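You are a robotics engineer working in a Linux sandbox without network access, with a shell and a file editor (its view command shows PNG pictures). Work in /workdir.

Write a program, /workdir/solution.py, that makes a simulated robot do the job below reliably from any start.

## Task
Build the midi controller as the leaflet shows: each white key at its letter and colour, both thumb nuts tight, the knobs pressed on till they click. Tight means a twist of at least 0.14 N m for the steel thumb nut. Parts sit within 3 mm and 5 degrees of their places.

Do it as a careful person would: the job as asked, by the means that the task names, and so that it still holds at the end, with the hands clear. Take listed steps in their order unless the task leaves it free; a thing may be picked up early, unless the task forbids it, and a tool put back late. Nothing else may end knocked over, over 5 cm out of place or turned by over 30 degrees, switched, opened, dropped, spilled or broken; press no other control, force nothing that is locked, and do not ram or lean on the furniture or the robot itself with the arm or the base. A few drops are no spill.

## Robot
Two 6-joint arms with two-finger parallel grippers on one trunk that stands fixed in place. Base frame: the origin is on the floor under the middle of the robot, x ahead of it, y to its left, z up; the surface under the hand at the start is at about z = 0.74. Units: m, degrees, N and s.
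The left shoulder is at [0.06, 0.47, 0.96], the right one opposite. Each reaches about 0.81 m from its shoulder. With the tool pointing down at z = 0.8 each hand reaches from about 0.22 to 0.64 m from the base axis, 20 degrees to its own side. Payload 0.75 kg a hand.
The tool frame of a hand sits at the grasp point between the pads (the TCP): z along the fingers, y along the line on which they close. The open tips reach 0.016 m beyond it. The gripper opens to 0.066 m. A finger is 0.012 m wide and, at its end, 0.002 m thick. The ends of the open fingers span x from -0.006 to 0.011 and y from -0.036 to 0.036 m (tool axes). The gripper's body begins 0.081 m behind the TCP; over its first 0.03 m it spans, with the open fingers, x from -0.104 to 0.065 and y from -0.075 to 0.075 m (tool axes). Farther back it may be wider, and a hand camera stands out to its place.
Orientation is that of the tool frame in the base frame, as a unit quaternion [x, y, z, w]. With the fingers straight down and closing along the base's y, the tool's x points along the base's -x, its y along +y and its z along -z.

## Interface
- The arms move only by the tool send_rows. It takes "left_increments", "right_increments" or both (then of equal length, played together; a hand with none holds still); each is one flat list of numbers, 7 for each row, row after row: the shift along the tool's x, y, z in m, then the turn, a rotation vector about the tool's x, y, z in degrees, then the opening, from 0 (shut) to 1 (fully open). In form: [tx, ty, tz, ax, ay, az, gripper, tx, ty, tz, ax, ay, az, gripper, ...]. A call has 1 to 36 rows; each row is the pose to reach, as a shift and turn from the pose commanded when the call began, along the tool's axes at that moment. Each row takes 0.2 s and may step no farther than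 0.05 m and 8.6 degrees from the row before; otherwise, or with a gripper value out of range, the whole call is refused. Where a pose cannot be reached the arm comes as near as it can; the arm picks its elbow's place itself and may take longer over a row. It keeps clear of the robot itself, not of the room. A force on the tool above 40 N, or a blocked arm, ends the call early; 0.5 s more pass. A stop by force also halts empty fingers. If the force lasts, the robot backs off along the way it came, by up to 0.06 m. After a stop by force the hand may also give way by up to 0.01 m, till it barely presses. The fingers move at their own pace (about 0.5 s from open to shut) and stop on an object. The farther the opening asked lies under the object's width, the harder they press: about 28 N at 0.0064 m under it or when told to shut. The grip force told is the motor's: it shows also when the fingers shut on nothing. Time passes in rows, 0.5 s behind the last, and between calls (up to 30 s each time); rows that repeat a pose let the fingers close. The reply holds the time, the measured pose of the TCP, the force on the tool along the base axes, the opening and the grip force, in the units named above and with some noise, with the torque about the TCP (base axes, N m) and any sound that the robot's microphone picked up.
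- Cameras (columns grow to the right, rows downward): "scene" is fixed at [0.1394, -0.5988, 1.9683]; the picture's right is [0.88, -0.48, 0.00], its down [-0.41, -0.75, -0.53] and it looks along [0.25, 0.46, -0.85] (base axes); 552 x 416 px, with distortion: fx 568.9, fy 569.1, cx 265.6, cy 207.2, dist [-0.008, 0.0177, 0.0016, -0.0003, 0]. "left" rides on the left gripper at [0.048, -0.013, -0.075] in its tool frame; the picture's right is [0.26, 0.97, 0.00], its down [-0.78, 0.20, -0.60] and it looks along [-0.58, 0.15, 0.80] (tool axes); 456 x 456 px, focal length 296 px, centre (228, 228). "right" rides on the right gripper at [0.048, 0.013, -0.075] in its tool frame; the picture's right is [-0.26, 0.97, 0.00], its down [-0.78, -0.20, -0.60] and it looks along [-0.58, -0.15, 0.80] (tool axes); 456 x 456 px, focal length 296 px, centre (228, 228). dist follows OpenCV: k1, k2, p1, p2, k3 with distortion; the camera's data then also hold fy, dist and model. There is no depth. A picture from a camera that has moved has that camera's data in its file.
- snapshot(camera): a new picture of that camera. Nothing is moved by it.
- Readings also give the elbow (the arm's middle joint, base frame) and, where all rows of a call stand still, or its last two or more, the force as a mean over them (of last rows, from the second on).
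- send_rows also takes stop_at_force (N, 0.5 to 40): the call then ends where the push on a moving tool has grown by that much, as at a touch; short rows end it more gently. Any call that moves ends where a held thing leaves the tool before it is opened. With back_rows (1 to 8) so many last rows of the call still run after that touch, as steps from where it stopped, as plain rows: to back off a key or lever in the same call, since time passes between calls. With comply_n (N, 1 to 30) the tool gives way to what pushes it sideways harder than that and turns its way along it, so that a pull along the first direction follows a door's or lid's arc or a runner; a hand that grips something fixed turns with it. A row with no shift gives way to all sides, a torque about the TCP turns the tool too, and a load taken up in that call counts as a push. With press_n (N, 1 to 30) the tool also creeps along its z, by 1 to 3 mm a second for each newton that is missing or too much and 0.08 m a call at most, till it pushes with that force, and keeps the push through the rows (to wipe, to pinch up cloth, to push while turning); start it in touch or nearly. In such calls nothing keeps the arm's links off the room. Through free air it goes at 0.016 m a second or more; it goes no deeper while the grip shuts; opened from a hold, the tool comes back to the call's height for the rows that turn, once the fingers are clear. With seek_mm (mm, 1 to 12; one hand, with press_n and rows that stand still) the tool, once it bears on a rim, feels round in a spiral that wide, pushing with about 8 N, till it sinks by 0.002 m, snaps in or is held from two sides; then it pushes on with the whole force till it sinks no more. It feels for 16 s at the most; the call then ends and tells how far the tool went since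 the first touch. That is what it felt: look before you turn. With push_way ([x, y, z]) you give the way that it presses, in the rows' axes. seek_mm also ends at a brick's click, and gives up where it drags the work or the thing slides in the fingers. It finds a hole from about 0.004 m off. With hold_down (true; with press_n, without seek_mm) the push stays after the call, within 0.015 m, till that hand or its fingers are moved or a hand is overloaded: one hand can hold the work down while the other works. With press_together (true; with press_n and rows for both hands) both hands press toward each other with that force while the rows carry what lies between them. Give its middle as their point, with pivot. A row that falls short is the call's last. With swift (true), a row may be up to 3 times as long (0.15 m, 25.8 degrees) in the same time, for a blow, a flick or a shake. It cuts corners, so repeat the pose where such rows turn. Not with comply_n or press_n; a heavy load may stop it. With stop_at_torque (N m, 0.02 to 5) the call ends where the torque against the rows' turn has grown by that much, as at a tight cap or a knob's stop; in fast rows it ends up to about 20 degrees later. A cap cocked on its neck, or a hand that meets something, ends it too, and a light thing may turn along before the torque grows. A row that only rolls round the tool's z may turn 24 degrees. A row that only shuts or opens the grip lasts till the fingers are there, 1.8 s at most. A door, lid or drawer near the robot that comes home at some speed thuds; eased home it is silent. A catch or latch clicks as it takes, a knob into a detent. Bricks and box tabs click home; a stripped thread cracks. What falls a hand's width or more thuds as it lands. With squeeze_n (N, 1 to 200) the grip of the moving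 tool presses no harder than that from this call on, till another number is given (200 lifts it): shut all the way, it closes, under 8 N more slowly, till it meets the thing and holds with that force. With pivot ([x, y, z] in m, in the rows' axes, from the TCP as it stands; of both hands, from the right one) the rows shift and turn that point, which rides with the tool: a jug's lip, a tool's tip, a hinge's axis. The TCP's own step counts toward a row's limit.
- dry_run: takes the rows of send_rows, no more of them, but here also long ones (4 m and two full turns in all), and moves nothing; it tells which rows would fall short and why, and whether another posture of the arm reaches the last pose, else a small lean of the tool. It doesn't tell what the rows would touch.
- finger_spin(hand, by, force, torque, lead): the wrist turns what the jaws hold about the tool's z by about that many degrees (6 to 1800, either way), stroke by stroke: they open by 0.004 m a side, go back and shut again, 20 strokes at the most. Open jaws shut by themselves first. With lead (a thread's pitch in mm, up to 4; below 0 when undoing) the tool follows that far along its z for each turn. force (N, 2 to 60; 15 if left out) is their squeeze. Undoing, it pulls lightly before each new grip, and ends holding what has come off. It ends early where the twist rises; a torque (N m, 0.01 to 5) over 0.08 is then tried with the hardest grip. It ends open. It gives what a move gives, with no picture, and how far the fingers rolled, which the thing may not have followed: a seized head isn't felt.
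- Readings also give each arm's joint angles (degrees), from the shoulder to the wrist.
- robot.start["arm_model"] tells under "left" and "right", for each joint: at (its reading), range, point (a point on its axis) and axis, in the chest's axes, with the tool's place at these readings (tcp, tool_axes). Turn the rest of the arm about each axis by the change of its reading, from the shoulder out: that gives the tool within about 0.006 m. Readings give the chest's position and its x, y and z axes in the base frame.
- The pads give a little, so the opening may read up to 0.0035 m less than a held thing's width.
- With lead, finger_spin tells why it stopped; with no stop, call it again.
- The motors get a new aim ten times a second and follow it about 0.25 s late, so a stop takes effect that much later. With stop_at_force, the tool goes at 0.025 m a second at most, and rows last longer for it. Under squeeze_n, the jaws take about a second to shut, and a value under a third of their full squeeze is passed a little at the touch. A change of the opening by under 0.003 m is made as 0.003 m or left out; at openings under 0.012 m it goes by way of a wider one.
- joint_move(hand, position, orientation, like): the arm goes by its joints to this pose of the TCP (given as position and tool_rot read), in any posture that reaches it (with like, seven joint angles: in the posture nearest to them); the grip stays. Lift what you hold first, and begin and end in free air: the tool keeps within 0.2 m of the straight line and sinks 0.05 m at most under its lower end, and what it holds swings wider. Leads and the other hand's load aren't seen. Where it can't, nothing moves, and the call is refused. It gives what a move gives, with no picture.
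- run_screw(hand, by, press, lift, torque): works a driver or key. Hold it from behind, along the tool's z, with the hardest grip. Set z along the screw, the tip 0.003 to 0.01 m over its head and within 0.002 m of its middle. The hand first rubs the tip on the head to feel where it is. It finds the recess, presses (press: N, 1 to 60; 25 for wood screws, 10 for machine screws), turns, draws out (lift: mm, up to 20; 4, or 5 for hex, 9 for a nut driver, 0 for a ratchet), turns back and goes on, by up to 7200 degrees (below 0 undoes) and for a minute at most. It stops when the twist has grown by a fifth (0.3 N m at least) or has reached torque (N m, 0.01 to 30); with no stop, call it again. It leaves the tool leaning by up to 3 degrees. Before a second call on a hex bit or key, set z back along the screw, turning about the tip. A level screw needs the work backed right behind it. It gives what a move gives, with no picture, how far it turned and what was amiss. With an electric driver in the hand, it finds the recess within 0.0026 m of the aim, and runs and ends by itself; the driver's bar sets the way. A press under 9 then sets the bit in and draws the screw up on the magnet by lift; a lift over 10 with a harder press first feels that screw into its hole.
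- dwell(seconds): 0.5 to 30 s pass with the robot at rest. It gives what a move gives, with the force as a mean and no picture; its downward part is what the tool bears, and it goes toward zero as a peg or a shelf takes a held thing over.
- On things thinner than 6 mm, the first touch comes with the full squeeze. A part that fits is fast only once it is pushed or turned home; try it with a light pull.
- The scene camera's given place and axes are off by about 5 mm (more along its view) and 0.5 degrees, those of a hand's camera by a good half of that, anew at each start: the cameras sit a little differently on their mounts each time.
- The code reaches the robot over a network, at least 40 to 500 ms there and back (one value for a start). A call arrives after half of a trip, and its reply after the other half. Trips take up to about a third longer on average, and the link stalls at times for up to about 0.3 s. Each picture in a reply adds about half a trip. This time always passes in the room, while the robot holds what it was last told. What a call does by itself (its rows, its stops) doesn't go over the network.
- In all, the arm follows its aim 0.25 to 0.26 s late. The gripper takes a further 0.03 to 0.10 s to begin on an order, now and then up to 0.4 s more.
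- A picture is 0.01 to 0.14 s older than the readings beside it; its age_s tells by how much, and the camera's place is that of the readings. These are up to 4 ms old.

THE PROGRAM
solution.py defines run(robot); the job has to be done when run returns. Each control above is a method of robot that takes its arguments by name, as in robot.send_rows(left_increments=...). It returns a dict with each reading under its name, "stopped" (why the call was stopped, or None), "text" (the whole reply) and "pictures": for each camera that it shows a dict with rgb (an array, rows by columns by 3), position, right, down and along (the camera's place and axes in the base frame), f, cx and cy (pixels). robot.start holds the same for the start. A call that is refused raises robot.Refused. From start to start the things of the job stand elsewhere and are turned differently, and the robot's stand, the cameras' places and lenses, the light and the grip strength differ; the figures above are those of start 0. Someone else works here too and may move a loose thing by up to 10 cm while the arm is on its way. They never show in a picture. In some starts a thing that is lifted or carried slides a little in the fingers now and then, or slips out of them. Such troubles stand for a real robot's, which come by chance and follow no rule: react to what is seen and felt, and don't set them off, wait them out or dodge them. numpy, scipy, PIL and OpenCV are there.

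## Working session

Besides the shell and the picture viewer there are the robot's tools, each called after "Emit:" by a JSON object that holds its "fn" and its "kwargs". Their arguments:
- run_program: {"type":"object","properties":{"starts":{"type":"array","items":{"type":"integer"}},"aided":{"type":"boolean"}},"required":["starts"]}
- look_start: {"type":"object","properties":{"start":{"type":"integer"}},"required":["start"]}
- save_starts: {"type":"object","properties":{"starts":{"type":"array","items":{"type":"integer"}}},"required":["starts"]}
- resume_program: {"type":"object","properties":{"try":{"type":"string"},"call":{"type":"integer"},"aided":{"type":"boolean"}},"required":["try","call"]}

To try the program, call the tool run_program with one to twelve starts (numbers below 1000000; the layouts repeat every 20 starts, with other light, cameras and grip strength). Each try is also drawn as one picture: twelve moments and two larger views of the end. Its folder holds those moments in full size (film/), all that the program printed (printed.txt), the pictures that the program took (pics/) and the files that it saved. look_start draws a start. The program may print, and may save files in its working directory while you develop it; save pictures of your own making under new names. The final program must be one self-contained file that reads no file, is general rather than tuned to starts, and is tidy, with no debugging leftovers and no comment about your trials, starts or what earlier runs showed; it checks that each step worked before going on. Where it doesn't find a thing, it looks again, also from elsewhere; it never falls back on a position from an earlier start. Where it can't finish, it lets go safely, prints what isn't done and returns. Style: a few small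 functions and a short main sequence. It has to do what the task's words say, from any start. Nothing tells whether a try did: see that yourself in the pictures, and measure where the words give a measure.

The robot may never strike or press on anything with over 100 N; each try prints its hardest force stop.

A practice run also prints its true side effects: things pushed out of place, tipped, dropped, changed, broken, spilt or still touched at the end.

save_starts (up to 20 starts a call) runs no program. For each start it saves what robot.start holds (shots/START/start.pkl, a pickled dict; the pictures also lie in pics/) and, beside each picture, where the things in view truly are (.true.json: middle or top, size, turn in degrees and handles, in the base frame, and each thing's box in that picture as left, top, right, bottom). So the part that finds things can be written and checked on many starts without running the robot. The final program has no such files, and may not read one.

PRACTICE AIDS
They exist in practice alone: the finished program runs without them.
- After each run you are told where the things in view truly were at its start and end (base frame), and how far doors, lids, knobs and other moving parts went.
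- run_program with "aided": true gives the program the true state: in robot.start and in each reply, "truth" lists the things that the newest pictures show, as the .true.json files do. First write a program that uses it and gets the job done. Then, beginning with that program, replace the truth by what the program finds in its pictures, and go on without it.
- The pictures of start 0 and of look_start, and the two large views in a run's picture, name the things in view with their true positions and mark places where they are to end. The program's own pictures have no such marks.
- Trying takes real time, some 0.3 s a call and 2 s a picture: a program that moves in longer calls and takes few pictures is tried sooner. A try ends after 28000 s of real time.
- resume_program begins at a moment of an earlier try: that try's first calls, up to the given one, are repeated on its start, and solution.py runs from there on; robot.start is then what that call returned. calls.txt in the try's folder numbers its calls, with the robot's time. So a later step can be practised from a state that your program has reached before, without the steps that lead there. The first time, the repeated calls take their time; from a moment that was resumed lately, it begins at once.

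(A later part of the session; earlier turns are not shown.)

```bash
cd /workdir; cat src/c_kinematics.py src/d_kit.py src/e_arm.py
```

```text
# ---------------------------------------------------------------- arm kinematics

SIGN = {'left': -1, 'right': 1}
UPPER, FORE, HAND, CRANK = 305.86, 300.0, 199.64, 11.227
DOWN = turn('y', 180)


def shoulder(side):
    return np.array([60.0, -470.0 * SIGN[side], 960.0])


def joint_frames(side, q):
    """The frames behind each of the six joints; the last one is the tool's."""
    s = SIGN[side]
    links = (pose(at=shoulder(side)) @ turn('z', s * q[0]), turn('y', q[1] + CRANK), shift(z=UPPER) @ turn('y', q[2] - CRANK),
             shift(z=FORE) @ turn('z', s * q[3]), turn('y', q[4]), turn('z', s * q[5]) @ shift(z=HAND))
    return list(itertools.accumulate(links, np.matmul))


def forward(side, q):
    return joint_frames(side, q)[-1]


def stretch(side, T):
    return norm(T[:3, 3] - HAND * T[:3, 2] - shoulder(side))


def inverse(side, T):
    wrist = T[:3, 3] - HAND * T[:3, 2] - shoulder(side)
    d = np.clip(norm(wrist), 50, UPPER + FORE - 0.5)
    bend = np.degrees(np.arccos((d * d - UPPER ** 2 - FORE ** 2) / (2 * UPPER * FORE)))
    up = np.degrees(np.arctan2(norm(wrist[:2]), wrist[2]) - np.arccos((d * d + UPPER ** 2 - FORE ** 2) / (2 * UPPER * d)))
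    azimuth = np.degrees(np.arctan2(wrist[1], wrist[0]))
    R = inv(turn('z', azimuth) @ turn('y', up + bend)) @ T
    a, b, c = np.degrees([np.arctan2(R[1, 2], R[0, 2]), np.arccos(np.clip(R[2, 2], -1, 1)), np.arctan2(R[2, 1], -R[2, 0])])
    s = SIGN[side]
    return np.array([s * azimuth, up - CRANK, bend + CRANK, s * a, b, s * c])


# ---------------------------------------------------------------- the kit
# A part's origin is the middle of its underside, x runs along it. The case's x runs from its letters to its hinge pins.

MAT_Z, TABLE_Z = 749.0, 740.0
BRIGHT, DARK, RED = (1, 1, 1), (-1, -1, -1), (1, -0.5, -0.5)
PITCH, HINGE_X, HOLE_X, KEY_BED, HINGE_TIP = 23.5, 59.55, 61.95, 19.5, 39.0
STUD_X, STUD_Y, STUD_TIP, CHEEK_TOP = 55.55, 106.5, 60.0, 39.5
# letter: label colour, the label's hue against the mat, and the two sides of the key's shank
WHITE_KEYS = {'C': ((200, 50, 50), (1.10, 0.02), -1.65, 11.05), 'D': ((235, 130, 45), (0.62, -0.28), -6.33, 6.33),
              'E': ((235, 200, 55), (0.27, -0.80), -11.05, 1.65), 'F': ((80, 170, 70), (-0.40, -0.42), -0.95, 11.05),
              'G': ((50, 165, 165), (-0.52, 0.12), -4.34, 7.67), 'A': ((60, 100, 190), (-0.20, 0.56), -7.67, 4.34),
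              'B': ((150, 70, 185), (0.52, 0.70), -11.05, 0.95), 'high C': ((230, 100, 150), (0.64, 0.28), -11.05, 11.05)}
BLACK_KEYS = {'C#': 72.83, 'D#': 44.65, 'F#': 3.36, 'G#': -23.5, 'A#': -50.36}
SHAFTS, SHAFT_Y, RAIL_TOP, SHAFT_TIP, KNOB_TOP = {'orange': -66.3, 'green': -26.3}, 2.2, 9.5, 23.0, 17.0


def label_y(letter):
    return (3.5 - list(WHITE_KEYS).index(letter)) * PITCH


def case_shape():
    s = Shape()
    for side in (-1, 1):
        s.block(rect(-87.1, 78.05, 95.2 * side, 117.8 * side), 0, 38.9)
        s.block(circle(STUD_X, STUD_Y * side, 2.5, 6), 38, STUD_TIP)
        top = lifted([(-87.1, 95.4 * side), (-87.1, 117.65 * side), (78.05, 117.65 * side), (78.05, 95.4 * side)][::-side], 38.9)
        for i in range(4):
            s.edge(top[i], top[(i + 1) % 4], (1, -0.8, -0.2) if i < 3 else (1, 0, -0.5), 4)
    for x0, x1, z, contrast in ((-60.35, -48.5, 19.55, RED), (2.55, 12.45, 19.55, RED), (51.6, 67.2, 19.4, BRIGHT)):
        s.block(rect(x0, x1, -94.45, 94.45), 0, z)
        s.loop(rect(x0, x1, -94.45, 94.45), z, contrast)
    for x0, x1, z in ((69.3, 78.5, 38.7), (-87.4, -74.9, 19.0), (-87, 78, 9.0), (-36, -34.1, 12.8), (-10.9, -9, 12.8)):
        s.block(rect(x0, x1, -94.45, 94.45), 0, z)
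    for letter, (colour, _, _, _) in WHITE_KEYS.items():
        s.loop(rect(-85.65, -75.65, label_y(letter) - 6, label_y(letter) + 6), 19.0, np.array(colour) - 0.7 * np.mean(colour))
    return s


def white_key_shape(letter):
    colour, _, y0, y1 = WHITE_KEYS[letter]
    s = Shape()
    s.block(rect(-69.9, -25.1, -11.05, 11.05), 0, 15)
    s.block(rect(-30, 69.9, y0, y1), 0, 15)
    outline = list(dict.fromkeys([(-69.9, -11.05), (-25.1, -11.05), (-25.1, y0), (69.9, y0), (69.9, y1), (-25.1, y1), (-25.1, 11.05), (-69.9, 11.05)]))
    top = lifted(outline, 15)
    for a, b in zip(top, np.roll(top, -1, 0)):
        s.edge(a, b, BRIGHT, 2.5 if a[1] == b[1] else 1.5)
    s.walls(outline, 0, 15, 6)
    s.loop(rect(-63, -53, -6, 6), 15, np.array(colour) - 230, 2)
    s.loop(circle(HOLE_X, (y0 + y1) / 2, 2.58, 12), 15, DARK)
    return s


def black_key_shape():
    s = Shape(sharp=220)
    s.block(rect(-46.8, 46.8, -5.8, 5.8), 0, 14.8)
    s.hull(np.r_[lifted(rect(-45.3, 8.8, -4.9, 4.9), 10), lifted(rect(-45.3, 8.8, -4.9, 4.9), 24), lifted(rect(-44.3, 8, -4.25, 4.25), 24.7)])
    s.loop(rect(-46.8, 46.8, -5.8, 5.8), 14.8, spacing=3)
    s.loop(rect(-44.3, 8, -4.25, 4.25), 24.7, BRIGHT, 2)
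    s.loop(rect(-45.4, 9, -5.1, 5.1), 24, DARK, 3)
    s.walls(rect(-46.8, 46.8, -5.8, 5.8), 0, 14.8)
    s.loop(circle(38.9, 0, 2.58, 12), 14.8, DARK)
    return s


def strip_shape():
    s = Shape()
    s.block(rect(-94, 94, -10, 10), 0, 2.6)
    s.block(rect(-92, 92, -7, 7), 1, 5.5)
    s.loop(rect(-94, 94, -10, 10), 2.6, (-1, 0.6, -0.4), 3)
    s.loop(rect(-92, 92, -7, 7), 5.5, (1, -0.3, 0.7), 3)
    for x in np.arange(-6, 7) * 14.1:
        s.hull(np.r_[lifted(circle(x, 0, 5.2, 6), 5.4), lifted(circle(x, 0, 3.7, 6), 8.7)])
        s.loop(circle(x, 0, 3.85, 10), 8.75, BRIGHT)
    return s


def rail_shape():
    s = Shape()
    s.block(rect(-118, 118, -23, 23), 0, RAIL_TOP)
    s.loop(rect(-118, 118, -23, 23), RAIL_TOP, (-1, 0, 1))
    s.walls(rect(-118, 118, -23, 23), 0, RAIL_TOP, 8)
    s.loop(rect(12.25, 78.35, -4.2, 15.85), RAIL_TOP, spacing=1.5)
    for x in (-STUD_Y, STUD_Y):
        s.loop(circle(x, 0, 3.28, 14), RAIL_TOP, DARK)
    for x in SHAFTS.values():
        s.block(circle(x, SHAFT_Y, 2.76, 8), RAIL_TOP - 1, SHAFT_TIP)
        s.loop(circle(x, SHAFT_Y, 2.76, 8), SHAFT_TIP - 0.3)
    return s


def round_shape(drums, holes):
    s = Shape()
    for radius, z0, z1 in drums:
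        s.drum(radius, z0, z1)
    for z in holes:
        s.loop(circle(0, 0, 3.1, 16), z, DARK)
    return s


def pin_shape(radius, chamfer, length):
    """A stud or shaft with its tip at the origin."""
    s = Shape()
    s.block(circle(0, 0, radius), -length, -chamfer)
    s.loop(circle(0, 0, radius - chamfer, 16), 0, BRIGHT)
    s.walls(circle(0, 0, radius + 0.05, 16), -length, 0)
    s.rods.append((0, 0, radius, -length, -chamfer))
    return s


@functools.cache
def assembly(parts):
    """The case with these parts in their seats."""
    s = case_shape()
    for part in parts:
        s.join(part.shape, part.seat, edges=part.kind != 'strip')  # the strip has too much play to tell where the case is
    return s


CASE, BAR = case_shape(), turn('z', 90) @ shift(0, 81.15, 12)
PINS = {'nut': pin_shape(2.5, 0.85, 11), 'knob': pin_shape(2.9, 0.65, 11)}
# The ways that a long (False) or a round (True) part can lie, each with its odds.
RESTS = {False: [([np.eye(4)], 1), ([turn('x', 22), turn('x', -22)], 0.95), ([turn('x', a) for a in (90, -90, 180)], 0.75)],
         True: [([np.eye(4)], 1.2), ([turn('x', 180)] + [turn('z', a) @ turn('y', 90) for a in range(0, 180, 30)], 1.1)]}


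class Grip:
    """The tool in the frame of a part that lies turned by rest: closing along y on width, pitched toward +x,
    the fingers' lowest corners at the height of tips."""

    def __init__(self, tips, width, pitch, flip, cost=0.0, rest=np.eye(4)):
        lean = shift(z=5 * abs(np.sin(np.radians(pitch)))) @ turn('y', -pitch)
        self.T = inv(rest) @ shift(*tips) @ lean @ turn('z', 180 * flip) @ DOWN @ shift(-2.4, 0, -16.5)
        self.width, self.cost, self.upright = width, cost + (pitch / 35) ** 2, rest[2, 2] > 0.9
        self.pitch, self.flip, self.tips = pitch, flip, tips  # DEV


def odd_grips(shape, rests, places):
    """Grips for a thing that has toppled over, at these shares of its length."""
    grips = []
    for rest, place in itertools.product(rests, places):
        skin = apply(rest, shape.skin)
        x = skin[:, 0].min() + place * np.ptp(skin[:, 0])
        near = skin[abs(skin[:, 0] - x) < 7]
        low, high = near.min(0), near.max(0)
        tips = (x, (low[1] + high[1]) / 2, max(low[2] + 3, high[2] - 14))
        grips += [Grip(tips, high[1] - low[1], pitch, flip, 2, rest) for pitch in range(-40, 41, 20) for flip in (0, 1)]
    return grips


class Part:
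    """seat is the part's place in the case and T where it is now, if that is known. holes go over pins that begin entry above the
    seat, and it may be let go up to drop above it. Each of sites is a place to grip: the fingertips, the width and a cost."""

    def __init__(self, name, kind, shape, colour, seat, holes, entry, drop, sites):
        self.name, self.kind, self.shape, self.colour, self.seat = name, kind, shape, colour, seat
        self.holes, self.entry, self.drop = lifted(holes, 0), entry, drop
        self.round, self.proud = kind in ('nut', 'knob'), {'nut': 5.2, 'knob': 1.5}.get(kind, 0)
        self.turns = [turn('z', angle) for angle in range(0, 360, 15 if self.round else 360)]
        if self.round:  # best held so that the camera looks straight down on the pin
            self.grips = [Grip(np.add(tips, (pitch / 14, 0, 0)), width, pitch, flip, abs(pitch + (22, -22)[flip]) / 25)
                          for tips, width, _ in sites for pitch in range(0, 51, 5) for flip in (0, 1)]
            self.grips += odd_grips(shape, [turn('y', 90), turn('x', 180)], [0.55])
        else:
            self.grips = [Grip(tips, width, pitch, flip, cost + 0.3 * (1 - flip))
                          for tips, width, cost in sites for pitch in range(-48, 49, 6) for flip in (0, 1)]
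            for grip in self.grips:  # a camera low over the part sees little and may touch it
                grip.cost += max(0, 62 - apply(grip.T, (48, 0, -75))[2]) / 12
            self.grips += odd_grips(shape, [turn('x', angle) for angle in (90, -90, 180)], [0.2, 0.5, 0.8])
        self.corners = np.vstack(shape.corners)
        self.middle = (self.corners.min(0) + self.corners.max(0)) / 2
        spots = np.random.default_rng(0).uniform(self.corners.min(0) - 5, self.corners.max(0) + 5, (3000, 3))
        self.inside, self.halo = spots[shape.contains(spots, -1.2)][:120], spots[shape.contains(spots, 5) & ~shape.contains(spots, 2.5)][:300]
        self.T, self.seated, self.fast = None, False, not self.round

    def shun(self, grip, cost):
        """Adds to the cost of all grips near this one."""
        for other in self.grips:
            other.cost += cost * (norm(other.T[:3, 3] - grip.T[:3, 3]) < 8 and other.T[:3, 2] @ grip.T[:3, 2] > 0.9)


def white_key(letter):
    _, _, y0, y1 = WHITE_KEYS[letter]
    sites = [((x, 0, 9.5), 22.1, cost) for x, cost in ((-60, 0.4), (-48, 0.1), (-35, 0))]
    sites += [((x, (y0 + y1) / 2, 9.5), y1 - y0, cost) for x, cost in ((-12, 0.1), (15, 0.2), (45, 0.5))]
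    return Part(letter + ' key', 'white', white_key_shape(letter), 'white', shift(HINGE_X - HOLE_X, label_y(letter), KEY_BED),
                [(HOLE_X, (y0 + y1) / 2), (-20, 0)], HINGE_TIP - KEY_BED, 12, sites)


def kit():
    """The parts in the leaflet's order."""
    across = turn('z', -90)
    rail = shift(STUD_X, 0, CHEEK_TOP) @ across
    parts = [Part('contact strip', 'strip', strip_shape(), 'strip', shift(-22.5, 0, 10.7) @ across, [(-60, 0), (60, 0), (0, 0)], CHEEK_TOP - 10.7, 4,
                  [((x, 0, 1.3), 20, (x / 50) ** 2) for x in range(-60, 61, 20)] + [((x, 0, 4.5), 15, 5) for x in (-40, 0, 40)])]
    parts += [white_key(letter) for letter in WHITE_KEYS]
    parts += [Part(name + ' key', 'black', black_key_shape(), 'black', shift(HINGE_X - 38.9, y, KEY_BED), [(38.9, 0), (-30, 0)], HINGE_TIP - KEY_BED, 4,
                   [((x, 0, 17.5), 9.8, cost) for x, cost in ((-36, 2.4), (-20, 0.1), (-3, 0))] + [((25, 0, 5), 11.6, 0.3)])
              for name, y in BLACK_KEYS.items()]
    parts += [Part('control rail', 'rail', rail_shape(), 'blue', rail, [(-STUD_Y, 0), (STUD_Y, 0), (0, 0)], STUD_TIP - CHEEK_TOP, 6,
                   [((x, 0, 2), 46, (x / 45) ** 2) for x in range(-75, 76, 15)])]
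    parts += [Part(side + ' thumb nut', 'nut', round_shape([(7, 0, 5), (10, 5, 16)], (0, 16)), 'steel', rail @ shift(STUD_Y * SIGN[side], 0, RAIL_TOP),
                   [(0, 0)], STUD_TIP - CHEEK_TOP - RAIL_TOP, 4, [((0, 0, 5), 20, 0)]) for side in SIGN]
    parts += [Part(colour + ' knob', 'knob', round_shape([(9, 0, KNOB_TOP)], (0,)), colour, rail @ shift(x, SHAFT_Y, RAIL_TOP + 2.5),
                   [(0, 0)], SHAFT_TIP - RAIL_TOP - 2.5, 4, [((0, 0, 5), 18, 0)]) for colour, x in SHAFTS.items()]
    return parts


# ---------------------------------------------------------------- the arms

# How far the joints' zero points, the camera's mount and the arm's base may be from their nominal values.
ERROR_SPREAD = np.array([0.01, 1, 1, 4, 2, 3, 2, 2, 5, 0.3, 0.3, 0.3, 30, 30, 2, 0.5, 0.5, 6])
JOINT_LOW, JOINT_HIGH = np.array([-120, -60, -30, -85, 8, -170]), np.array([120, 100, 150, 85, 118, 170])
FULL_OPENING, FULL_STRETCH = 66.0, 601.0
STIFFNESS = np.array([1.4, 1.4, 1.4, 2.5, 2.5, 2.5])  # N m for each degree that a joint is off its aim


class Stuck(Exception):
    """The job cannot go on."""


class Mishap(Exception):
    """A step did not go as planned."""


def vector(values):
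    return [float(v) for v in np.ravel(values)]


def reading_pose(reply, side):
    return pose(Rotation.from_quat(reply[side + '_tool_rot']).as_matrix(), np.array(reply[side + '_position']) * 1000)


def camera_pose(picture):
    axes = np.array([picture['right'], picture['down'], picture['along']]).T
    return pose(Rotation.from_matrix(axes).as_matrix(), np.array(picture['position']) * 1000)


def friction(q):
    """Where the joints come to rest against their aims: a droop under gravity, give or take the friction."""
    out = (UPPER * np.sin(np.radians(q[1] + CRANK)) + FORE * np.sin(np.radians(q[1] + q[2]))) / 580
    return np.array([0, 1.35 * out, 0.4, 0, 0, 0]), np.array([0.3, 0.3 + 0.5 * out, 0.35, 0.1, 0.1, 0.25])


class Arm:
    """One arm. Poses are true ones: the readings are corrected by what calibration has found."""

    def __init__(self, robot, side):
        self.robot, self.side = robot, side
        self.nominal_mount = shift(48.2, 12.75 * SIGN[side], -74.6) @ turn('z', 14.85 * SIGN[side] - 90) @ turn('x', 36.68) @ turn('z', 180)
        self.base, self.mount, self.zero = self.corrections(np.zeros(18))
        self.calibrated, self.mat_colour, self.camera_biases = False, np.array([85.0, 90.0, 73.0]), []
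        self.grip, self.parked = FULL_OPENING, False
        self.held = self.gripped = self.in_hand = self.width = None
        self.note(robot.start, lost=True)

    def corrections(self, error):
        at = pose(at=shoulder(self.side))
        return at @ step(error[12:]) @ inv(at), self.nominal_mount @ step(error[6:12]), error[:6]

    def note(self, reply, lost=False):
        self.reply, read = reply, reading_pose(reply, self.side)
        self.q = inverse(self.side, read)
        self.opening = reply[self.side + '_gripper_width'] * 1000
        self.force = np.array(reply[self.side + '_contact_force'])
        trace(self, 'reply', self.q)  # DEV
        if lost or reply.get('stopped'):
            self.commanded, self.planned, self.synced = read, self.q, False
        if reply.get('stopped') and not lost:
            raise Mishap(reply['stopped'])

    def tool(self, q=None):
        return self.base @ forward(self.side, (self.q if q is None else q) + self.zero)

    def joints(self, T):
        return inverse(self.side, inv(self.base) @ T) - self.zero

    def reaches(self, T, spare=0):
        q = self.joints(T)
        return stretch(self.side, inv(self.base) @ T) < FULL_STRETCH - spare and (q > JOINT_LOW).all() and (q < JOINT_HIGH).all() and self.free(T)

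    def free(self, T):
        """Whether the hand at T keeps off the robot's trunk."""
        T = inv(self.base) @ T
        return T[0, 3] > 400 or not TRUNK.contains(apply(T, hand_shape(30).skin), 12).any()

    def send(self, aims):
        """Plays joint aims as rows."""
        for k in range(0, len(aims), 16):
            poses = [forward(self.side, q) for q in aims[k:k + 16]]
            rows = [np.r_[gap(self.commanded, T) / (1000, 1000, 1000, 1, 1, 1), min(1, self.grip / FULL_OPENING)] for T in poses]
            try:
                reply = self.robot.send_rows(**{self.side + '_increments': vector(rows)})
            except self.robot.Refused as refusal:
                self.note(self.reply, lost=True)
                raise Mishap(str(refusal)) from refusal
            self.commanded = poses[-1]
            self.note(reply)

    def aim(self, q):
        """The aim that brings the joints to q from where they were last headed, against droop and friction."""
        droop, drag = friction(q)
        moved = q - self.planned
        self.planned = q
        aim = q - droop + drag * np.sign(moved) * (abs(moved) > 0.02)
        aim[2] = max(aim[2], CRANK + 9)
        return aim

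    def follow(self, path, rest=0):
        """Goes through the joint positions of path, in rows short enough for the robot, and stands for rest rows."""
        aims, last = [], inverse(self.side, self.commanded)
        for q in path:
            aim = self.aim(q)
            d = gap(forward(self.side, last), forward(self.side, last + (aim - last) / 10)) * 10
            n = int(max(norm(d[:3]) / 42, norm(d[3:]) / 7.8)) + 1
            aims += [last + (aim - last) * (i + 1) / n for i in range(n)]
            last = aim
        self.send(aims + [last] * rest)

        self.grip = opening
        self.follow([], rest=3)

    def glide(self, T):
        """One joint move to T, which is steadier than rows and makes the commanded pose known again.
        Close to the other arm it may be refused, and rows have to do."""
        headed, aim = self.planned, forward(self.side, self.aim(self.joints(T)))
        try:
            reply = self.robot.joint_move(hand=self.side, position=vector(aim[:3, 3] / 1000), like=self.reply[self.side + '_joint angles'],
                                          orientation=vector(Rotation.from_matrix(aim[:3, :3]).as_quat()))
        except self.robot.Refused:
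            log('  refused')  # DEV
            self.planned = headed
            self.follow([self.joints(T)], rest=2)
        else:
            self.commanded, self.synced = aim, True
            self.note(reply)

    def settle(self, goal, points, tolerance):
        """Comes down on goal from a short run-up till these points of the tool are over their places. Returns the aim for that."""
        aim = goal
        for attempt in range(12):
            self.glide(self.tool(self.joints(shift(z=12) @ aim) + (0.6, 0, 0, 0, 0, 0)))
            self.glide(aim)
            self.note(self.robot.dwell(seconds=0.5))  # the joints creep on for a moment
            miss = apply(self.tool(), points) - apply(goal, points)
            if norm(miss * (1, 1, 0.3)).max() < tolerance * (1 + attempt / 10):
                break
            aim = aim @ step(gap(self.tool(), goal) * (0.5 if attempt else 0.9))
        log('settle', attempt, miss.ravel())  # DEV
        return shift(z=-miss[:, 2].mean()) @ aim

    def line(self, goal, stride=15, start=None):
        start = self.tool(self.planned) if start is None else start
        d = gap(start, goal)
        n = int(max(norm(d[:3]) / stride, norm(d[3:]) / 6)) + 1
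        return [self.joints(start @ step(d * (i + 1) / n)) for i in range(n)]

    def raised(self, T, floor):
        """T, lifted till the hand and what it holds are above floor, and drawn in if that is out of reach."""
        points = HAND_POINTS if self.held is None else np.r_[HAND_POINTS, apply(self.in_hand, self.held.corners)]
        T = shift(z=max(0, floor - apply(T, points)[:, 2].min())) @ T
        inward = unit((shoulder(self.side) - T[:3, 3] + HAND * T[:3, 2]) * (1, 1, 0))
        return pose(at=inward * 1.1 * max(0, stretch(self.side, inv(self.base) @ T) - FULL_STRETCH)) @ T

    def travel(self, goal, floor=MAT_Z + 85):
        """Goes up, over at a height that clears the kit, and down to goal."""
        self.parked = False
        if not self.synced:
            self.follow(self.line(self.raised(self.tool(), floor), 30))
            self.glide(self.tool(self.planned))
        start, end = self.raised(self.tool(self.planned), floor), self.raised(goal, floor)
        a, b = self.joints(start), self.joints(end)
        n = int(abs((b - a) / (3.5, 4, 5, 7, 7, 7.3)).max()) + 1
        over = [self.joints(self.raised(self.tool(a + (b - a) * (i + 1) / n), floor)) for i in range(n)]
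        self.follow(self.line(start, 30) + over + self.line(goal, 25, end), rest=2)

    def rise(self, height):
        self.follow(self.line(shift(z=height) @ self.tool(), 8, self.tool()))

    def push(self, T, force):
        """Aims so far beyond T that the soft joints press straight down there with this force."""
        q = self.joints(T)
        levers = np.array([self.tool(q + dq)[2, 3] - T[2, 3] for dq in np.eye(6)]) * 0.18 / np.pi
        self.follow(np.linspace(self.planned, q - force * levers / STIFFNESS, 4)[1:], rest=2)

    def take(self, part, in_hand):
        self.held, self.width, self.gripped, self.in_hand = part, self.opening, in_hand, in_hand

    def empty(self):
        """Whether the fingers have lost what they held."""
        return abs(self.opening - self.width) > 3.6

    def park(self):
        if not self.parked:
            self.travel(shift(230, -430 * SIGN[self.side], 930) @ DOWN, MAT_Z + 120)
        self.parked = True

    def look(self):
        picture = self.robot.snapshot(camera=self.side)['pictures'][self.side]
        if not self.calibrated:
            self.camera_biases.append((camera_pose(picture) - reading_pose(self.reply, self.side) @ self.nominal_mount)[:3, 3])
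        q = inverse(self.side, pose(at=-np.median(self.camera_biases, 0)) @ camera_pose(picture) @ inv(self.nominal_mount))
        view = View(picture['rgb'], self.tool(q) @ self.mount, finger_mask(self.mount, self.opening, 6 if self.calibrated else 14))
        view.q, view.tool, view.arm = q, self.tool(q), self
        trace(self, 'look', q)  # DEV
        return view


@functools.cache
def hand_shape(opening):
    s = Shape()
    for side in (-1, 1):
        def slab(x0, x1, thickness, z):
            return lifted(rect(x0, x1, side * opening / 2, side * (opening / 2 + thickness)), z)
        s.hull(np.r_[slab(-2.8, 7.5, 2, 16.5), slab(-24, 20.6, 28, -45)])
        s.hull(np.r_[slab(-24, 28, 28, -45), slab(-32, 32, 42, -81)])
    s.block(rect(-104, 65, -75, 75), -130, -81)
    s.block(rect(30, 68, -35, 35), -90, -73)
    return s


def trunk_shape():
    s = Shape()
    s.block(rect(0, 172, -700, 700), 700, 832)
    for side in SIGN:
        s.block(circle(*shoulder(side)[:2], 112, 8), 830, 870)
    return s


TRUNK = trunk_shape()
HAND_POINTS = np.array([(x, y, -81) for x in (-104, 65) for y in (-75, 75)] + [(x, y, 16) for x in (-3, 8) for y in (-35, 35)])


def viewpoints(arm, target, distance, floor, rolls=range(0, 360, 30)):
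    """Poses that show target where the fingers leave the picture free, each with its look's slant from the vertical."""
    ray = arm.mount[:3, :3] @ unit((0, -0.3, 1))
    upright = pose(Rotation.align_vectors([(0, 0, 1)], [ray])[0].as_matrix()) @ pose(at=-arm.mount[:3, 3] - distance * ray)
    found = []
    for slant, azimuth in [(0, 0)] + list(itertools.product((10, 20, 30, 40, 50), range(0, 360, 20))):
        lean = pose(at=target) @ turn('z', azimuth) @ turn('y', slant) @ turn('z', -azimuth)
        for roll in rolls:
            T = lean @ turn('z', roll) @ DOWN @ upright
            if apply(T, HAND_POINTS)[:, 2].min() > floor and arm.reaches(T, 11):
                found.append((slant, T))
    return found
```

```bash
cd /workdir; cat src/f_find.py
```

```text
# ---------------------------------------------------------------- finding things

# Hues against the mat: log(red / green) and log(blue / green).
HUES = {'mat': (0, 0), 'grey': (0.12, 0.11), 'wood': (0.32, -0.29), 'cheek': (0.38, -0.05), 'felt': (1.3, 0.15),
        'blue': (-0.16, 0.32), 'orange': (0.72, -1.05), 'green': (-0.7, -0.6)}
CELL = 2.0
GRID = np.dstack(np.meshgrid(np.arange(180, 800, CELL), np.arange(-700, 700, CELL), indexing='ij'))


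def tint(view):
    """The picture as two hues and a brightness, all against the mat's colour."""
    if view.tints is None:
        logs = np.log((cv2.GaussianBlur(view.rgb, (0, 0), 1.0) + 4) / (view.arm.mat_colour + 4))
        view.tints = np.dstack([logs[..., 0] - logs[..., 1], logs[..., 2] - logs[..., 1], logs.mean(2)]).astype(np.float32)
        view.tints[(view.smooth.min(2) > 200) & (view.smooth.max(2) > 240), :2] = HUES['grey']  # overexposed
    return view.tints


def colour_masks(tints):
    nearest = norm(tints[..., None, :2] - np.array(list(HUES.values()), np.float32)).argmin(-1)
    masks = {name: nearest == k for k, name in enumerate(HUES)}
    masks['bare'] = masks['mat'] | masks['wood'] | masks['cheek']
    masks['mat'] = masks['mat'] & (tints[..., 2] > -0.7)
    masks['white'] = masks['grey'] & (tints[..., 2] > 0.2)
    masks['dark'] = masks['grey'] & (tints[..., 2] < 0.1) | (tints[..., 2] < -0.85)
    masks['black'] = masks['dark'] | masks['grey'] & (tints[..., 2] < 0.85)
    masks['strip'] = masks['grey'] & (tints[..., 2] > -0.4) | masks['green']
    masks['table'] = (masks['wood'] | masks['cheek']) & (tints[..., 2] > -0.7)
    masks['steel'] = masks['grey'] & (tints[..., 2] > -1.1)
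    masks['orange'] = masks['orange'] | (tints[..., 0] > 0.43) & (tints[..., 1] < -0.2)  # glare pales the knobs' tops
    masks['green'] = masks['green'] | (tints[..., :2].max(-1) < -0.18)
    return masks


def floor_plan(views, z):
    """Colour masks of the table from above at height z, each spot from the view that shows it most steeply."""
    points = lifted(GRID.reshape(-1, 2), z)
    tints, best = np.zeros((len(points), 3), np.float32), np.full(len(points), 0.55)
    for view in views:
        steep = unit(view.camera[:3, 3] - points)[:, 2] * view.shows(points)
        uv = pixel(apply(inv(view.camera), points)).reshape(GRID.shape)
        better = steep > best
        tints[better], best[better] = view.colours(uv, tint(view)).reshape(-1, 3)[better], steep[better]
    seen = (best > 0.55).reshape(GRID.shape[:2])
    return {name: mask & seen for name, mask in colour_masks(tints.reshape(seen.shape + (3,))).items()} | {'seen': seen}


def stencil(length, width, yaw):
    r = int(np.hypot(length, width) / 2 / CELL) + 6
    x, y = np.meshgrid(*[np.arange(-r, r + 1) * CELL] * 2, indexing='ij')
    c, s = np.cos(np.radians(yaw)), np.sin(np.radians(yaw))
    return np.maximum(abs(c * x + s * y) - length / 2, abs(c * y - s * x) - width / 2)


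def bars(mask, clutter, length, width, count, zone=True):
    """Level poses of the patches in mask that look most like a bar of that size without clutter round it, best first."""
    best, angle = np.zeros(mask.shape, np.float32), np.zeros(mask.shape)
    for yaw in np.arange(0, 180, np.clip(600 / length, 4, 45)):
        outside = stencil(length, width, yaw)
        core, rim = outside <= 0, (outside > 5) & (outside < 12)
        score = cv2.filter2D(mask.astype(np.float32), -1, core / core.sum()) - cv2.filter2D(clutter.astype(np.float32), -1, rim / rim.sum())
        angle[score > best] = yaw
        best = np.maximum(best, score * zone)
    found = []
    while len(found) < count and best.max() > 0.2:
        i = np.unravel_index(best.argmax(), best.shape)
        found.append(shift(*GRID[i]) @ turn('z', angle[i]))
        local = abs((GRID - GRID[i]) @ found[-1][:2, :2])
        best[(local[..., 0] < 0.6 * length + 4) & (local[..., 1] < 0.6 * width + 6)] = 0
    return found


def best_views(views, points, others, count):
    """The views that show these points best: whole, near and from above."""
    def worth(view):
        to = view.camera[:3, 3] - points.mean(0)
        return view.shows(points, others).mean() ** 2 * (0.3 + unit(to)[2]) / norm(to)
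    near = [(worth(view), k) for k, view in enumerate(views) if norm(view.camera[:3, 3] - points.mean(0)) < 480]
    return [views[k] for value, k in sorted(near, reverse=True)[:count] if value > 0.25 * max(near)[0] > 0]


def tints_at(views, points, others):
    found = [view.colours(pixel(apply(inv(view.camera), points))[None], tint(view))[0][view.shows(points, others)] for view in views]
    return np.vstack(found)


def backdrop(view, points):
    """The spots of the table that the view shows behind these points."""
    eye = view.camera[:3, 3]
    return eye + (points - eye) * (eye[2] - TABLE_Z) / (eye[2] - points[:, 2:])


def stands_out(part, T, views, others):
    """How well the part at T is set off by bare table round it, from 0 to 1, as far as the table shows there."""
    around = np.vstack([tints_at([view], backdrop(view, apply(T, part.halo)), [*others, (part.shape, T)]) for view in views])
    if len(around) < 0.15 * len(part.halo) * len(views):
        return 1
    return np.interp(colour_masks(around)['bare'].mean(), (0, 0.45, 0.85, 0.98), (0, 0.7, 0.75, 1))


def brightness(view, T, points, others):
    return tints_at([view], apply(T, points), others)[:, 2]


def wrong_way_up(T, views, others):
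    """Whether a view shows a bore in the top of the knob at T, or none in its foot. The two ends have the same outline."""
    for view, z in itertools.product(views, (0, KNOB_TOP)):
        if unit(apply(inv(T), view.camera[:3, 3]) - (0, 0, z))[2] * (1 if z else -1) > 0.4:
            middle, rim = (brightness(view, T, lifted(circle(0, 0, radius), z), others) for radius in (1.8, 5.5))
            if min(len(middle), len(rim)) > 8 and (np.median(rim) - np.percentile(middle, 15) > 0.2) == bool(z):
                return True
    return False


def pin_shows(seat, view):
    """Whether the bright tip of the hinge pin sticks out of the black key in this seat."""
    tip = brightness(view, seat, [(38.9 + x, y, z) for x in (-1, 0, 1) for y in (-1, 0, 1) for z in (15.8, 17.8)], ())
    key = brightness(view, seat, [(x, y, 14.8) for x in (30, 32, 34) for y in (-3, 0, 3)], ())
    return min(len(tip), len(key)) > 0 and np.percentile(tip, 85) - np.median(key) > 0.34


def colour_match(part, T, views, others):
    """How well the colours agree with the part at T, from 0 to 1; a white key's label has to be its own."""
    tints = tints_at(views, apply(T, part.inside), others)
    if not len(tints):
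        return 0
    masks = colour_masks(tints)
    match = min(1, masks['grey' if part.kind == 'white' else part.colour].mean() / {'nut': 0.4, 'knob': 0.5, 'black': 0.6}.get(part.kind, 0.75))
    if part.kind == 'black':
        match *= masks['felt'].mean() < 0.02
    if part.kind == 'knob' and wrong_way_up(T, views, others):
        match *= 0.2
    if part.kind == 'strip':
        board = tints_at(views, apply(T, [(x, y, 2) for x in range(-85, 86, 10) for y in (-8.7, 8.7)]), others)
        match *= len(board) and np.mean(board[:, 0] < -0.15) > 0.3
    if part.kind == 'white':
        match *= np.interp(np.percentile(tints[:, 2], 75), (-0.5, 0.2), (0, 1))
        label = tints_at(views, apply(T, [(x, y, 15) for x in (-61, -58, -55) for y in (-4.4, 4.4)]), others) if T[2, 2] > 0.7 else ()
        if len(label) > 2:
            hue = unit(np.median(label[:, :2], 0) - HUES['grey'])
            match *= 1 if hue @ unit(np.subtract(WHITE_KEYS[part.name[:-4]][1], HUES['grey'])) > 0.87 else 0.3
    return match


def refine(part, views, T, others, span=8, swing=8):
    """Fits the part near T. The result's score tells how surely it is there."""
    views = best_views(views, apply(T, part.inside), others, 3)
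    if not views:
        return Fit(T)
    T = slide(views[0], part.shape, T, span, 0.1 if part.round else swing, others)
    found = fit(views, part.shape, T, T, (8, 8, 8, 12, 6 + 6 * part.round, 8), others, (7, 4, 3, 2))
    shown = max(view.shows(apply(found.T, part.inside), others).mean() for view in views)
    found.score = found.share * min(1, found.count / 40, shown / 0.5) * colour_match(part, found.T, views, others) * stands_out(part, found.T, views, others)
    return found


def resting(part, rest, ground):
    """The part turned by rest, with its middle over the origin and its lowest point at height ground."""
    return shift(*-apply(rest, part.middle)[:2], ground - apply(rest, part.corners)[:, 2].min()) @ rest


def propped(part, spot, rest, support):
    """The part turned by rest over a level spot, sloping lengthwise as it would come to lie on these heights."""
    lying = resting(part, rest, 0)
    length, width, _ = np.ptp(apply(lying, part.corners), axis=0)
    under = np.array([(x, y, 0) for x in np.arange(2 - length / 2, length / 2 - 1, CELL) for y in (-0.2 * width, 0.2 * width)])
    tops = support[tuple(cells(apply(spot, under)).T)]
    height, _, slope = min(((tops + under[:, 0] * np.tan(np.radians(a))).max(), abs(a), a) for a in ((0,) if part.round else range(-30, 31, 2)))
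    return shift(z=height) @ spot @ turn('y', slope) @ lying


def spot_under(part, T):
    return shift(*apply(T, part.middle)[:2]) @ turn('z', heading(T))


def best_of(fits):
    return max(fits, key=lambda found: found.score)


def identify(part, views, spots, others, ground):
    """The best fit of the part at these level spots. An unusual way of lying has to fit clearly better."""
    best, support = Fit(None), np.maximum(np.maximum(ground, TABLE_Z), heights(others))
    for rests, odds in RESTS[part.round]:
        if best.score > 0.85 * odds:
            break
        for spot, rest in itertools.product(spots, rests):
            for yaw in (0,) if part.round and abs(rest[2, 2]) > 0.99 else (0, 180):
                found = refine(part, views, propped(part, spot @ turn('z', yaw), rest, support), others)
                # the dark floor along the table's edge looks much like a black key
                found.score *= odds * (part.kind != 'black' or on_table(ground, apply(found.T, part.middle), 10))
                best = best_of([best, found])
    return best


def patches(part, mask, clutter, count, zone=True):
    length, width, _ = np.ptp(part.corners, axis=0) * {'nut': 0.7, 'white': (1, 0.75, 1), 'strip': (1, 0.75, 1)}.get(part.kind, (1, 1.1, 1))
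    return bars(mask, clutter, length, width, count, zone)


def search(part, views, plan, others, ground):
    """The best fit of the part on the table. Behind the mat, among the things that are no part of the kit, it has to fit better."""
    vacant = heights(others, 3) == 0
    mask = plan[part.colour] & vacant & (cv2.dilate(ground, np.ones((5, 5))) > 0)
    clutter = ~plan['bare'] & vacant & ((ground > 0) | ~plan['dark'])
    back = apply(inv(others[0][1]), lifted(GRID.reshape(-1, 2), MAT_Z))[:, 0].reshape(ground.shape) > 185
    best = Fit(None)
    for zone, odds in ((~back, 1), (back, 0.7)):
        if best.score < 0.85 * odds:
            found = identify(part, views, patches(part, mask, clutter, 10 if part.kind == 'white' else 6, zone), others, ground)
            found.score *= odds
            best = best_of([best, found])
    return best


def changes(view, case, before, case_before):
    """Where on and beside the case the view differs from an earlier one that was taken from the same place."""
    points = apply(inv(case), lifted(GRID.reshape(-1, 2), MAT_Z + 35))
    shown, tints = (abs(points[:, :2] + (5, 0)) < (115, 145)).all(1), []
    for v, T in ((view, case), (before, case_before)):
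        shown &= v.shows(apply(T, points))
        tints.append(v.colours(pixel(apply(inv(v.camera) @ T, points)).reshape(GRID.shape), tint(v)))
    now, then, near = *tints, np.ones((3, 3), np.uint8)
    now = now - np.median((now - then).reshape(-1, 3)[shown], axis=0)
    beyond = np.maximum(np.maximum(now - cv2.dilate(then, near), cv2.erode(then, near) - now), 0)
    changed = shown.reshape(GRID.shape[:2]) & (norm(beyond) > 0.15)
    return cv2.morphologyEx(changed.astype(np.uint8), cv2.MORPH_CLOSE, np.ones((5, 5), np.uint8)) > 0


def cells(points):
    return np.clip(((points[..., :2] - GRID[0, 0]) / CELL).round().astype(int), 0, np.array(GRID.shape[:2]) - 1)


def on_table(ground, point, margin):
    return bool(ground[tuple(cells(point[:2] + circle(0, 0, margin)).T)].all())


def heights(things, margin=0):
    """The tops of these (shape, pose) pairs on the plan's grid; zero where there is none."""
    top = np.zeros(GRID.shape[:2], np.float32)
    blocks = [apply(T, corners) for shape, T in things for corners in shape.corners]
    for corners in sorted(blocks, key=lambda corners: corners[:, 2].max()):
        hull = cv2.convexHull(cells(corners)[:, ::-1].astype(np.int32))
        cv2.fillConvexPoly(top, hull, float(corners[:, 2].max()))
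        if margin:
            cv2.polylines(top, [hull], True, float(corners[:, 2].max()), int(2 * margin / CELL))
    return top


def ground_plan(views):
    """Heights of the table and the mat on the plan's grid; zero where there is no table."""
    def solid(name, z):
        return cv2.morphologyEx(floor_plan(views, z)[name].astype(np.uint8), cv2.MORPH_OPEN, np.ones((5, 5), np.uint8))
    labels, stats = cv2.connectedComponentsWithStats(cv2.dilate(solid('mat', MAT_Z), np.ones((3, 3), np.uint8)))[1:3]
    large = np.isin(labels, 1 + np.flatnonzero(stats[1:, cv2.CC_STAT_AREA] > 0.2 * stats[1:, cv2.CC_STAT_AREA].max()))
    box = cv2.boxPoints(cv2.minAreaRect(np.argwhere(large)[:, ::-1].astype(np.int32))).round().astype(np.int32)
    mat = cv2.fillConvexPoly(np.zeros(large.shape, np.uint8), box, 1)
    table = cv2.morphologyEx(solid('table', TABLE_Z) | mat, cv2.MORPH_CLOSE, np.ones((21, 21), np.uint8), borderValue=0)
    return np.where(mat, MAT_Z, table * TABLE_Z).astype(np.float32)


def spot_case(view, shape=CASE):
    """Finds the case in one picture by a wooden cheek, wherever it stands and however the camera is off."""
    def attempt(T, depth):
        T = pose(at=depth * unit(T[:3, 3] - view.camera[:3, 3])) @ T
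        return fit([view], shape, slide(view, shape, T, 26, 9), T, (30, 30, 25, 8, 8, 8), (), (14, 8, 5, 3, 2))
    cheek, fits = floor_plan([view], MAT_Z + 32)['cheek'], [Fit(None)]
    starts = [shift(z=MAT_Z) @ bar @ turn('z', yaw) @ shift(4.5, STUD_Y * side)
              for bar in bars(cheek, cheek, 165, 26, 3) for yaw in (0, 180) for side in (-1, 1)]
    for _ in range(3):
        for depth, T in itertools.product((0, 35, -30), starts):
            fits.append(attempt(T, depth))
            if fits[-1].share > 0.75 and fits[-1].count > 150:
                return fits[-1]
        fits = sorted((found for found in fits if found.count > 150), key=lambda found: -found.share)
        starts = [found.T @ shift(y=y) for found in fits[:3] for y in (0, -PITCH, PITCH)]
    return fits[0] if fits and fits[0].share > 0.66 else None


# ---------------------------------------------------------------- calibration


def solve_errors(arm, sightings, case):
    def misses(error):
        base, mount, zero = arm.corrections(error)
        return np.r_[np.hstack([weight @ gap(seen, inv(base @ forward(arm.side, q + zero) @ mount) @ case)
                                for q, seen, weight in sightings]), error / ERROR_SPREAD]
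    solved = least_squares(misses, np.zeros(18), loss='soft_l1', f_scale=2, x_scale=ERROR_SPREAD)
    arm.base, arm.mount, arm.zero = arm.corrections(solved.x)
    arm.error = solved.x  # DEV
    return np.sqrt(np.mean(solved.fun ** 2))


def sighting(view, found):
    spread = np.linalg.inv(found.info + 1e-3 * np.eye(6)) + np.diag([0.1, 0.1, 0.1, 0.03, 0.03, 0.03]) ** 2
    return view.q, inv(view.camera) @ found.T, np.linalg.cholesky(np.linalg.inv(spread)).T


def mat_colour(view, case):
    """The mat's colour: its brightness beside the case, and its hue as it follows from the case's grey hinge bed."""
    def median(points):
        return np.median(view.colours(pixel(apply(inv(view.camera) @ case, points))[None])[0][view.shows(apply(case, points))], axis=0)
    ring = median(lifted([(x, y) for x in range(-115, 111, 10) for y in range(-135, 136, 10) if abs(x + 5) > 95 or abs(y) > 130], 0))
    bed = (median(lifted([(54, y) for y in range(-85, 86, 2)], 19.4)) + 4) / np.exp([HUES['grey'][0], 0, HUES['grey'][1]])
    return bed / bed.mean() * (ring.mean() + 4) - 4


def first_sight(arm):
    for x, y in ((510, 30), (510, -100), (510, 200), (380, 30), (510, 380), (380, 250)):
        poses = viewpoints(arm, (x, -y * SIGN[arm.side], MAT_Z), 340, MAT_Z + 150, rolls=(0,))
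        if poses:
            arm.travel(min(poses, key=lambda p: p[0])[1], MAT_Z + 150)
            view = arm.look()
            found = spot_case(view)
            if found:
                return view, found
    raise Stuck('the case is not to be seen')


def calibrate(arm, case=None):
    """Looks at the case with the wrist in many postures and solves for the arm's errors. Returns the case's pose."""
    view, found = first_sight(arm)
    if case is None:
        case = shift(*found.T[:2, 3], MAT_Z) @ turn('z', heading(found.T))
    sightings, colours = [sighting(view, found)], []
    solve_errors(arm, sightings, case)
    for k, roll in enumerate((0, 35, 70, 105, 60, 10, -35, -70, -110, -150, -175, -190)):
        poses = viewpoints(arm, case[:3, 3] + (0, 0, 20), (250, 215)[k % 2], MAT_Z + 100, rolls=(-roll * SIGN[arm.side],))
        if not poses:
            continue
        arm.travel(min(poses, key=lambda p: p[0] / 100 + p[1][:2, 2] @ (np.cos(2.4 * k), np.sin(2.4 * k)))[1], MAT_Z + 100)
        view = arm.look()
        found = fit([view], CASE, slide(view, CASE, case, 20 if len(sightings) < 5 else 8, 4), case, (20, 20, 20, 4, 4, 4), (), (12, 6, 3, 2))
        if found.share < 0.65:
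            found = spot_case(view) or found
        log(k, arm.q.round(), round(found.share, 2), int(found.count), gap(case, found.T).round(1))  # DEV
        if found.share > 0.65 and found.count > 150:
            sightings.append(sighting(view, found))
            colours.append(mat_colour(view, found.T))
            misfit = solve_errors(arm, sightings[len(sightings) > 3:], case)
    log('calibrated', len(sightings), round(misfit, 2), arm.error.round(1))  # DEV
    arm.mat_colour, arm.calibrated = np.nanmedian(colours, 0), True
    return case


def look_down(arm, target, distance=280, aside=(0, 0)):
    """A picture of target, if the arm can take one: from as straight above as it gets, or leaning aside by these slopes."""
    floor = MAT_Z + 0.7 * distance - 60
    poses = [T for _, T in viewpoints(arm, target, distance, floor, (0,))]
    if not poses:
        return []
    eye = target + distance * unit((*aside, 1))
    arm.grip = 0 if arm.held else FULL_OPENING
    arm.travel(min(poses, key=lambda T: 57 * norm((T @ arm.mount)[:3, 3] - eye) / distance + max(0, T[0, 3] - 520)), max(floor, MAT_Z + 85))
    return [arm.look()]


def sweep(arm, home, offset):
    """Pictures of the arm's half of the table."""
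    spots = [(x, y) for x, way in ((30, 1), (-110, -1), (-240, 1)) for y in (20, 230, 440)[::way]]
    return [view for x, y in spots for view in look_down(arm, home[:3, 3] + (x + offset, -(y + 1.5 * offset) * SIGN[arm.side], 0))]
```

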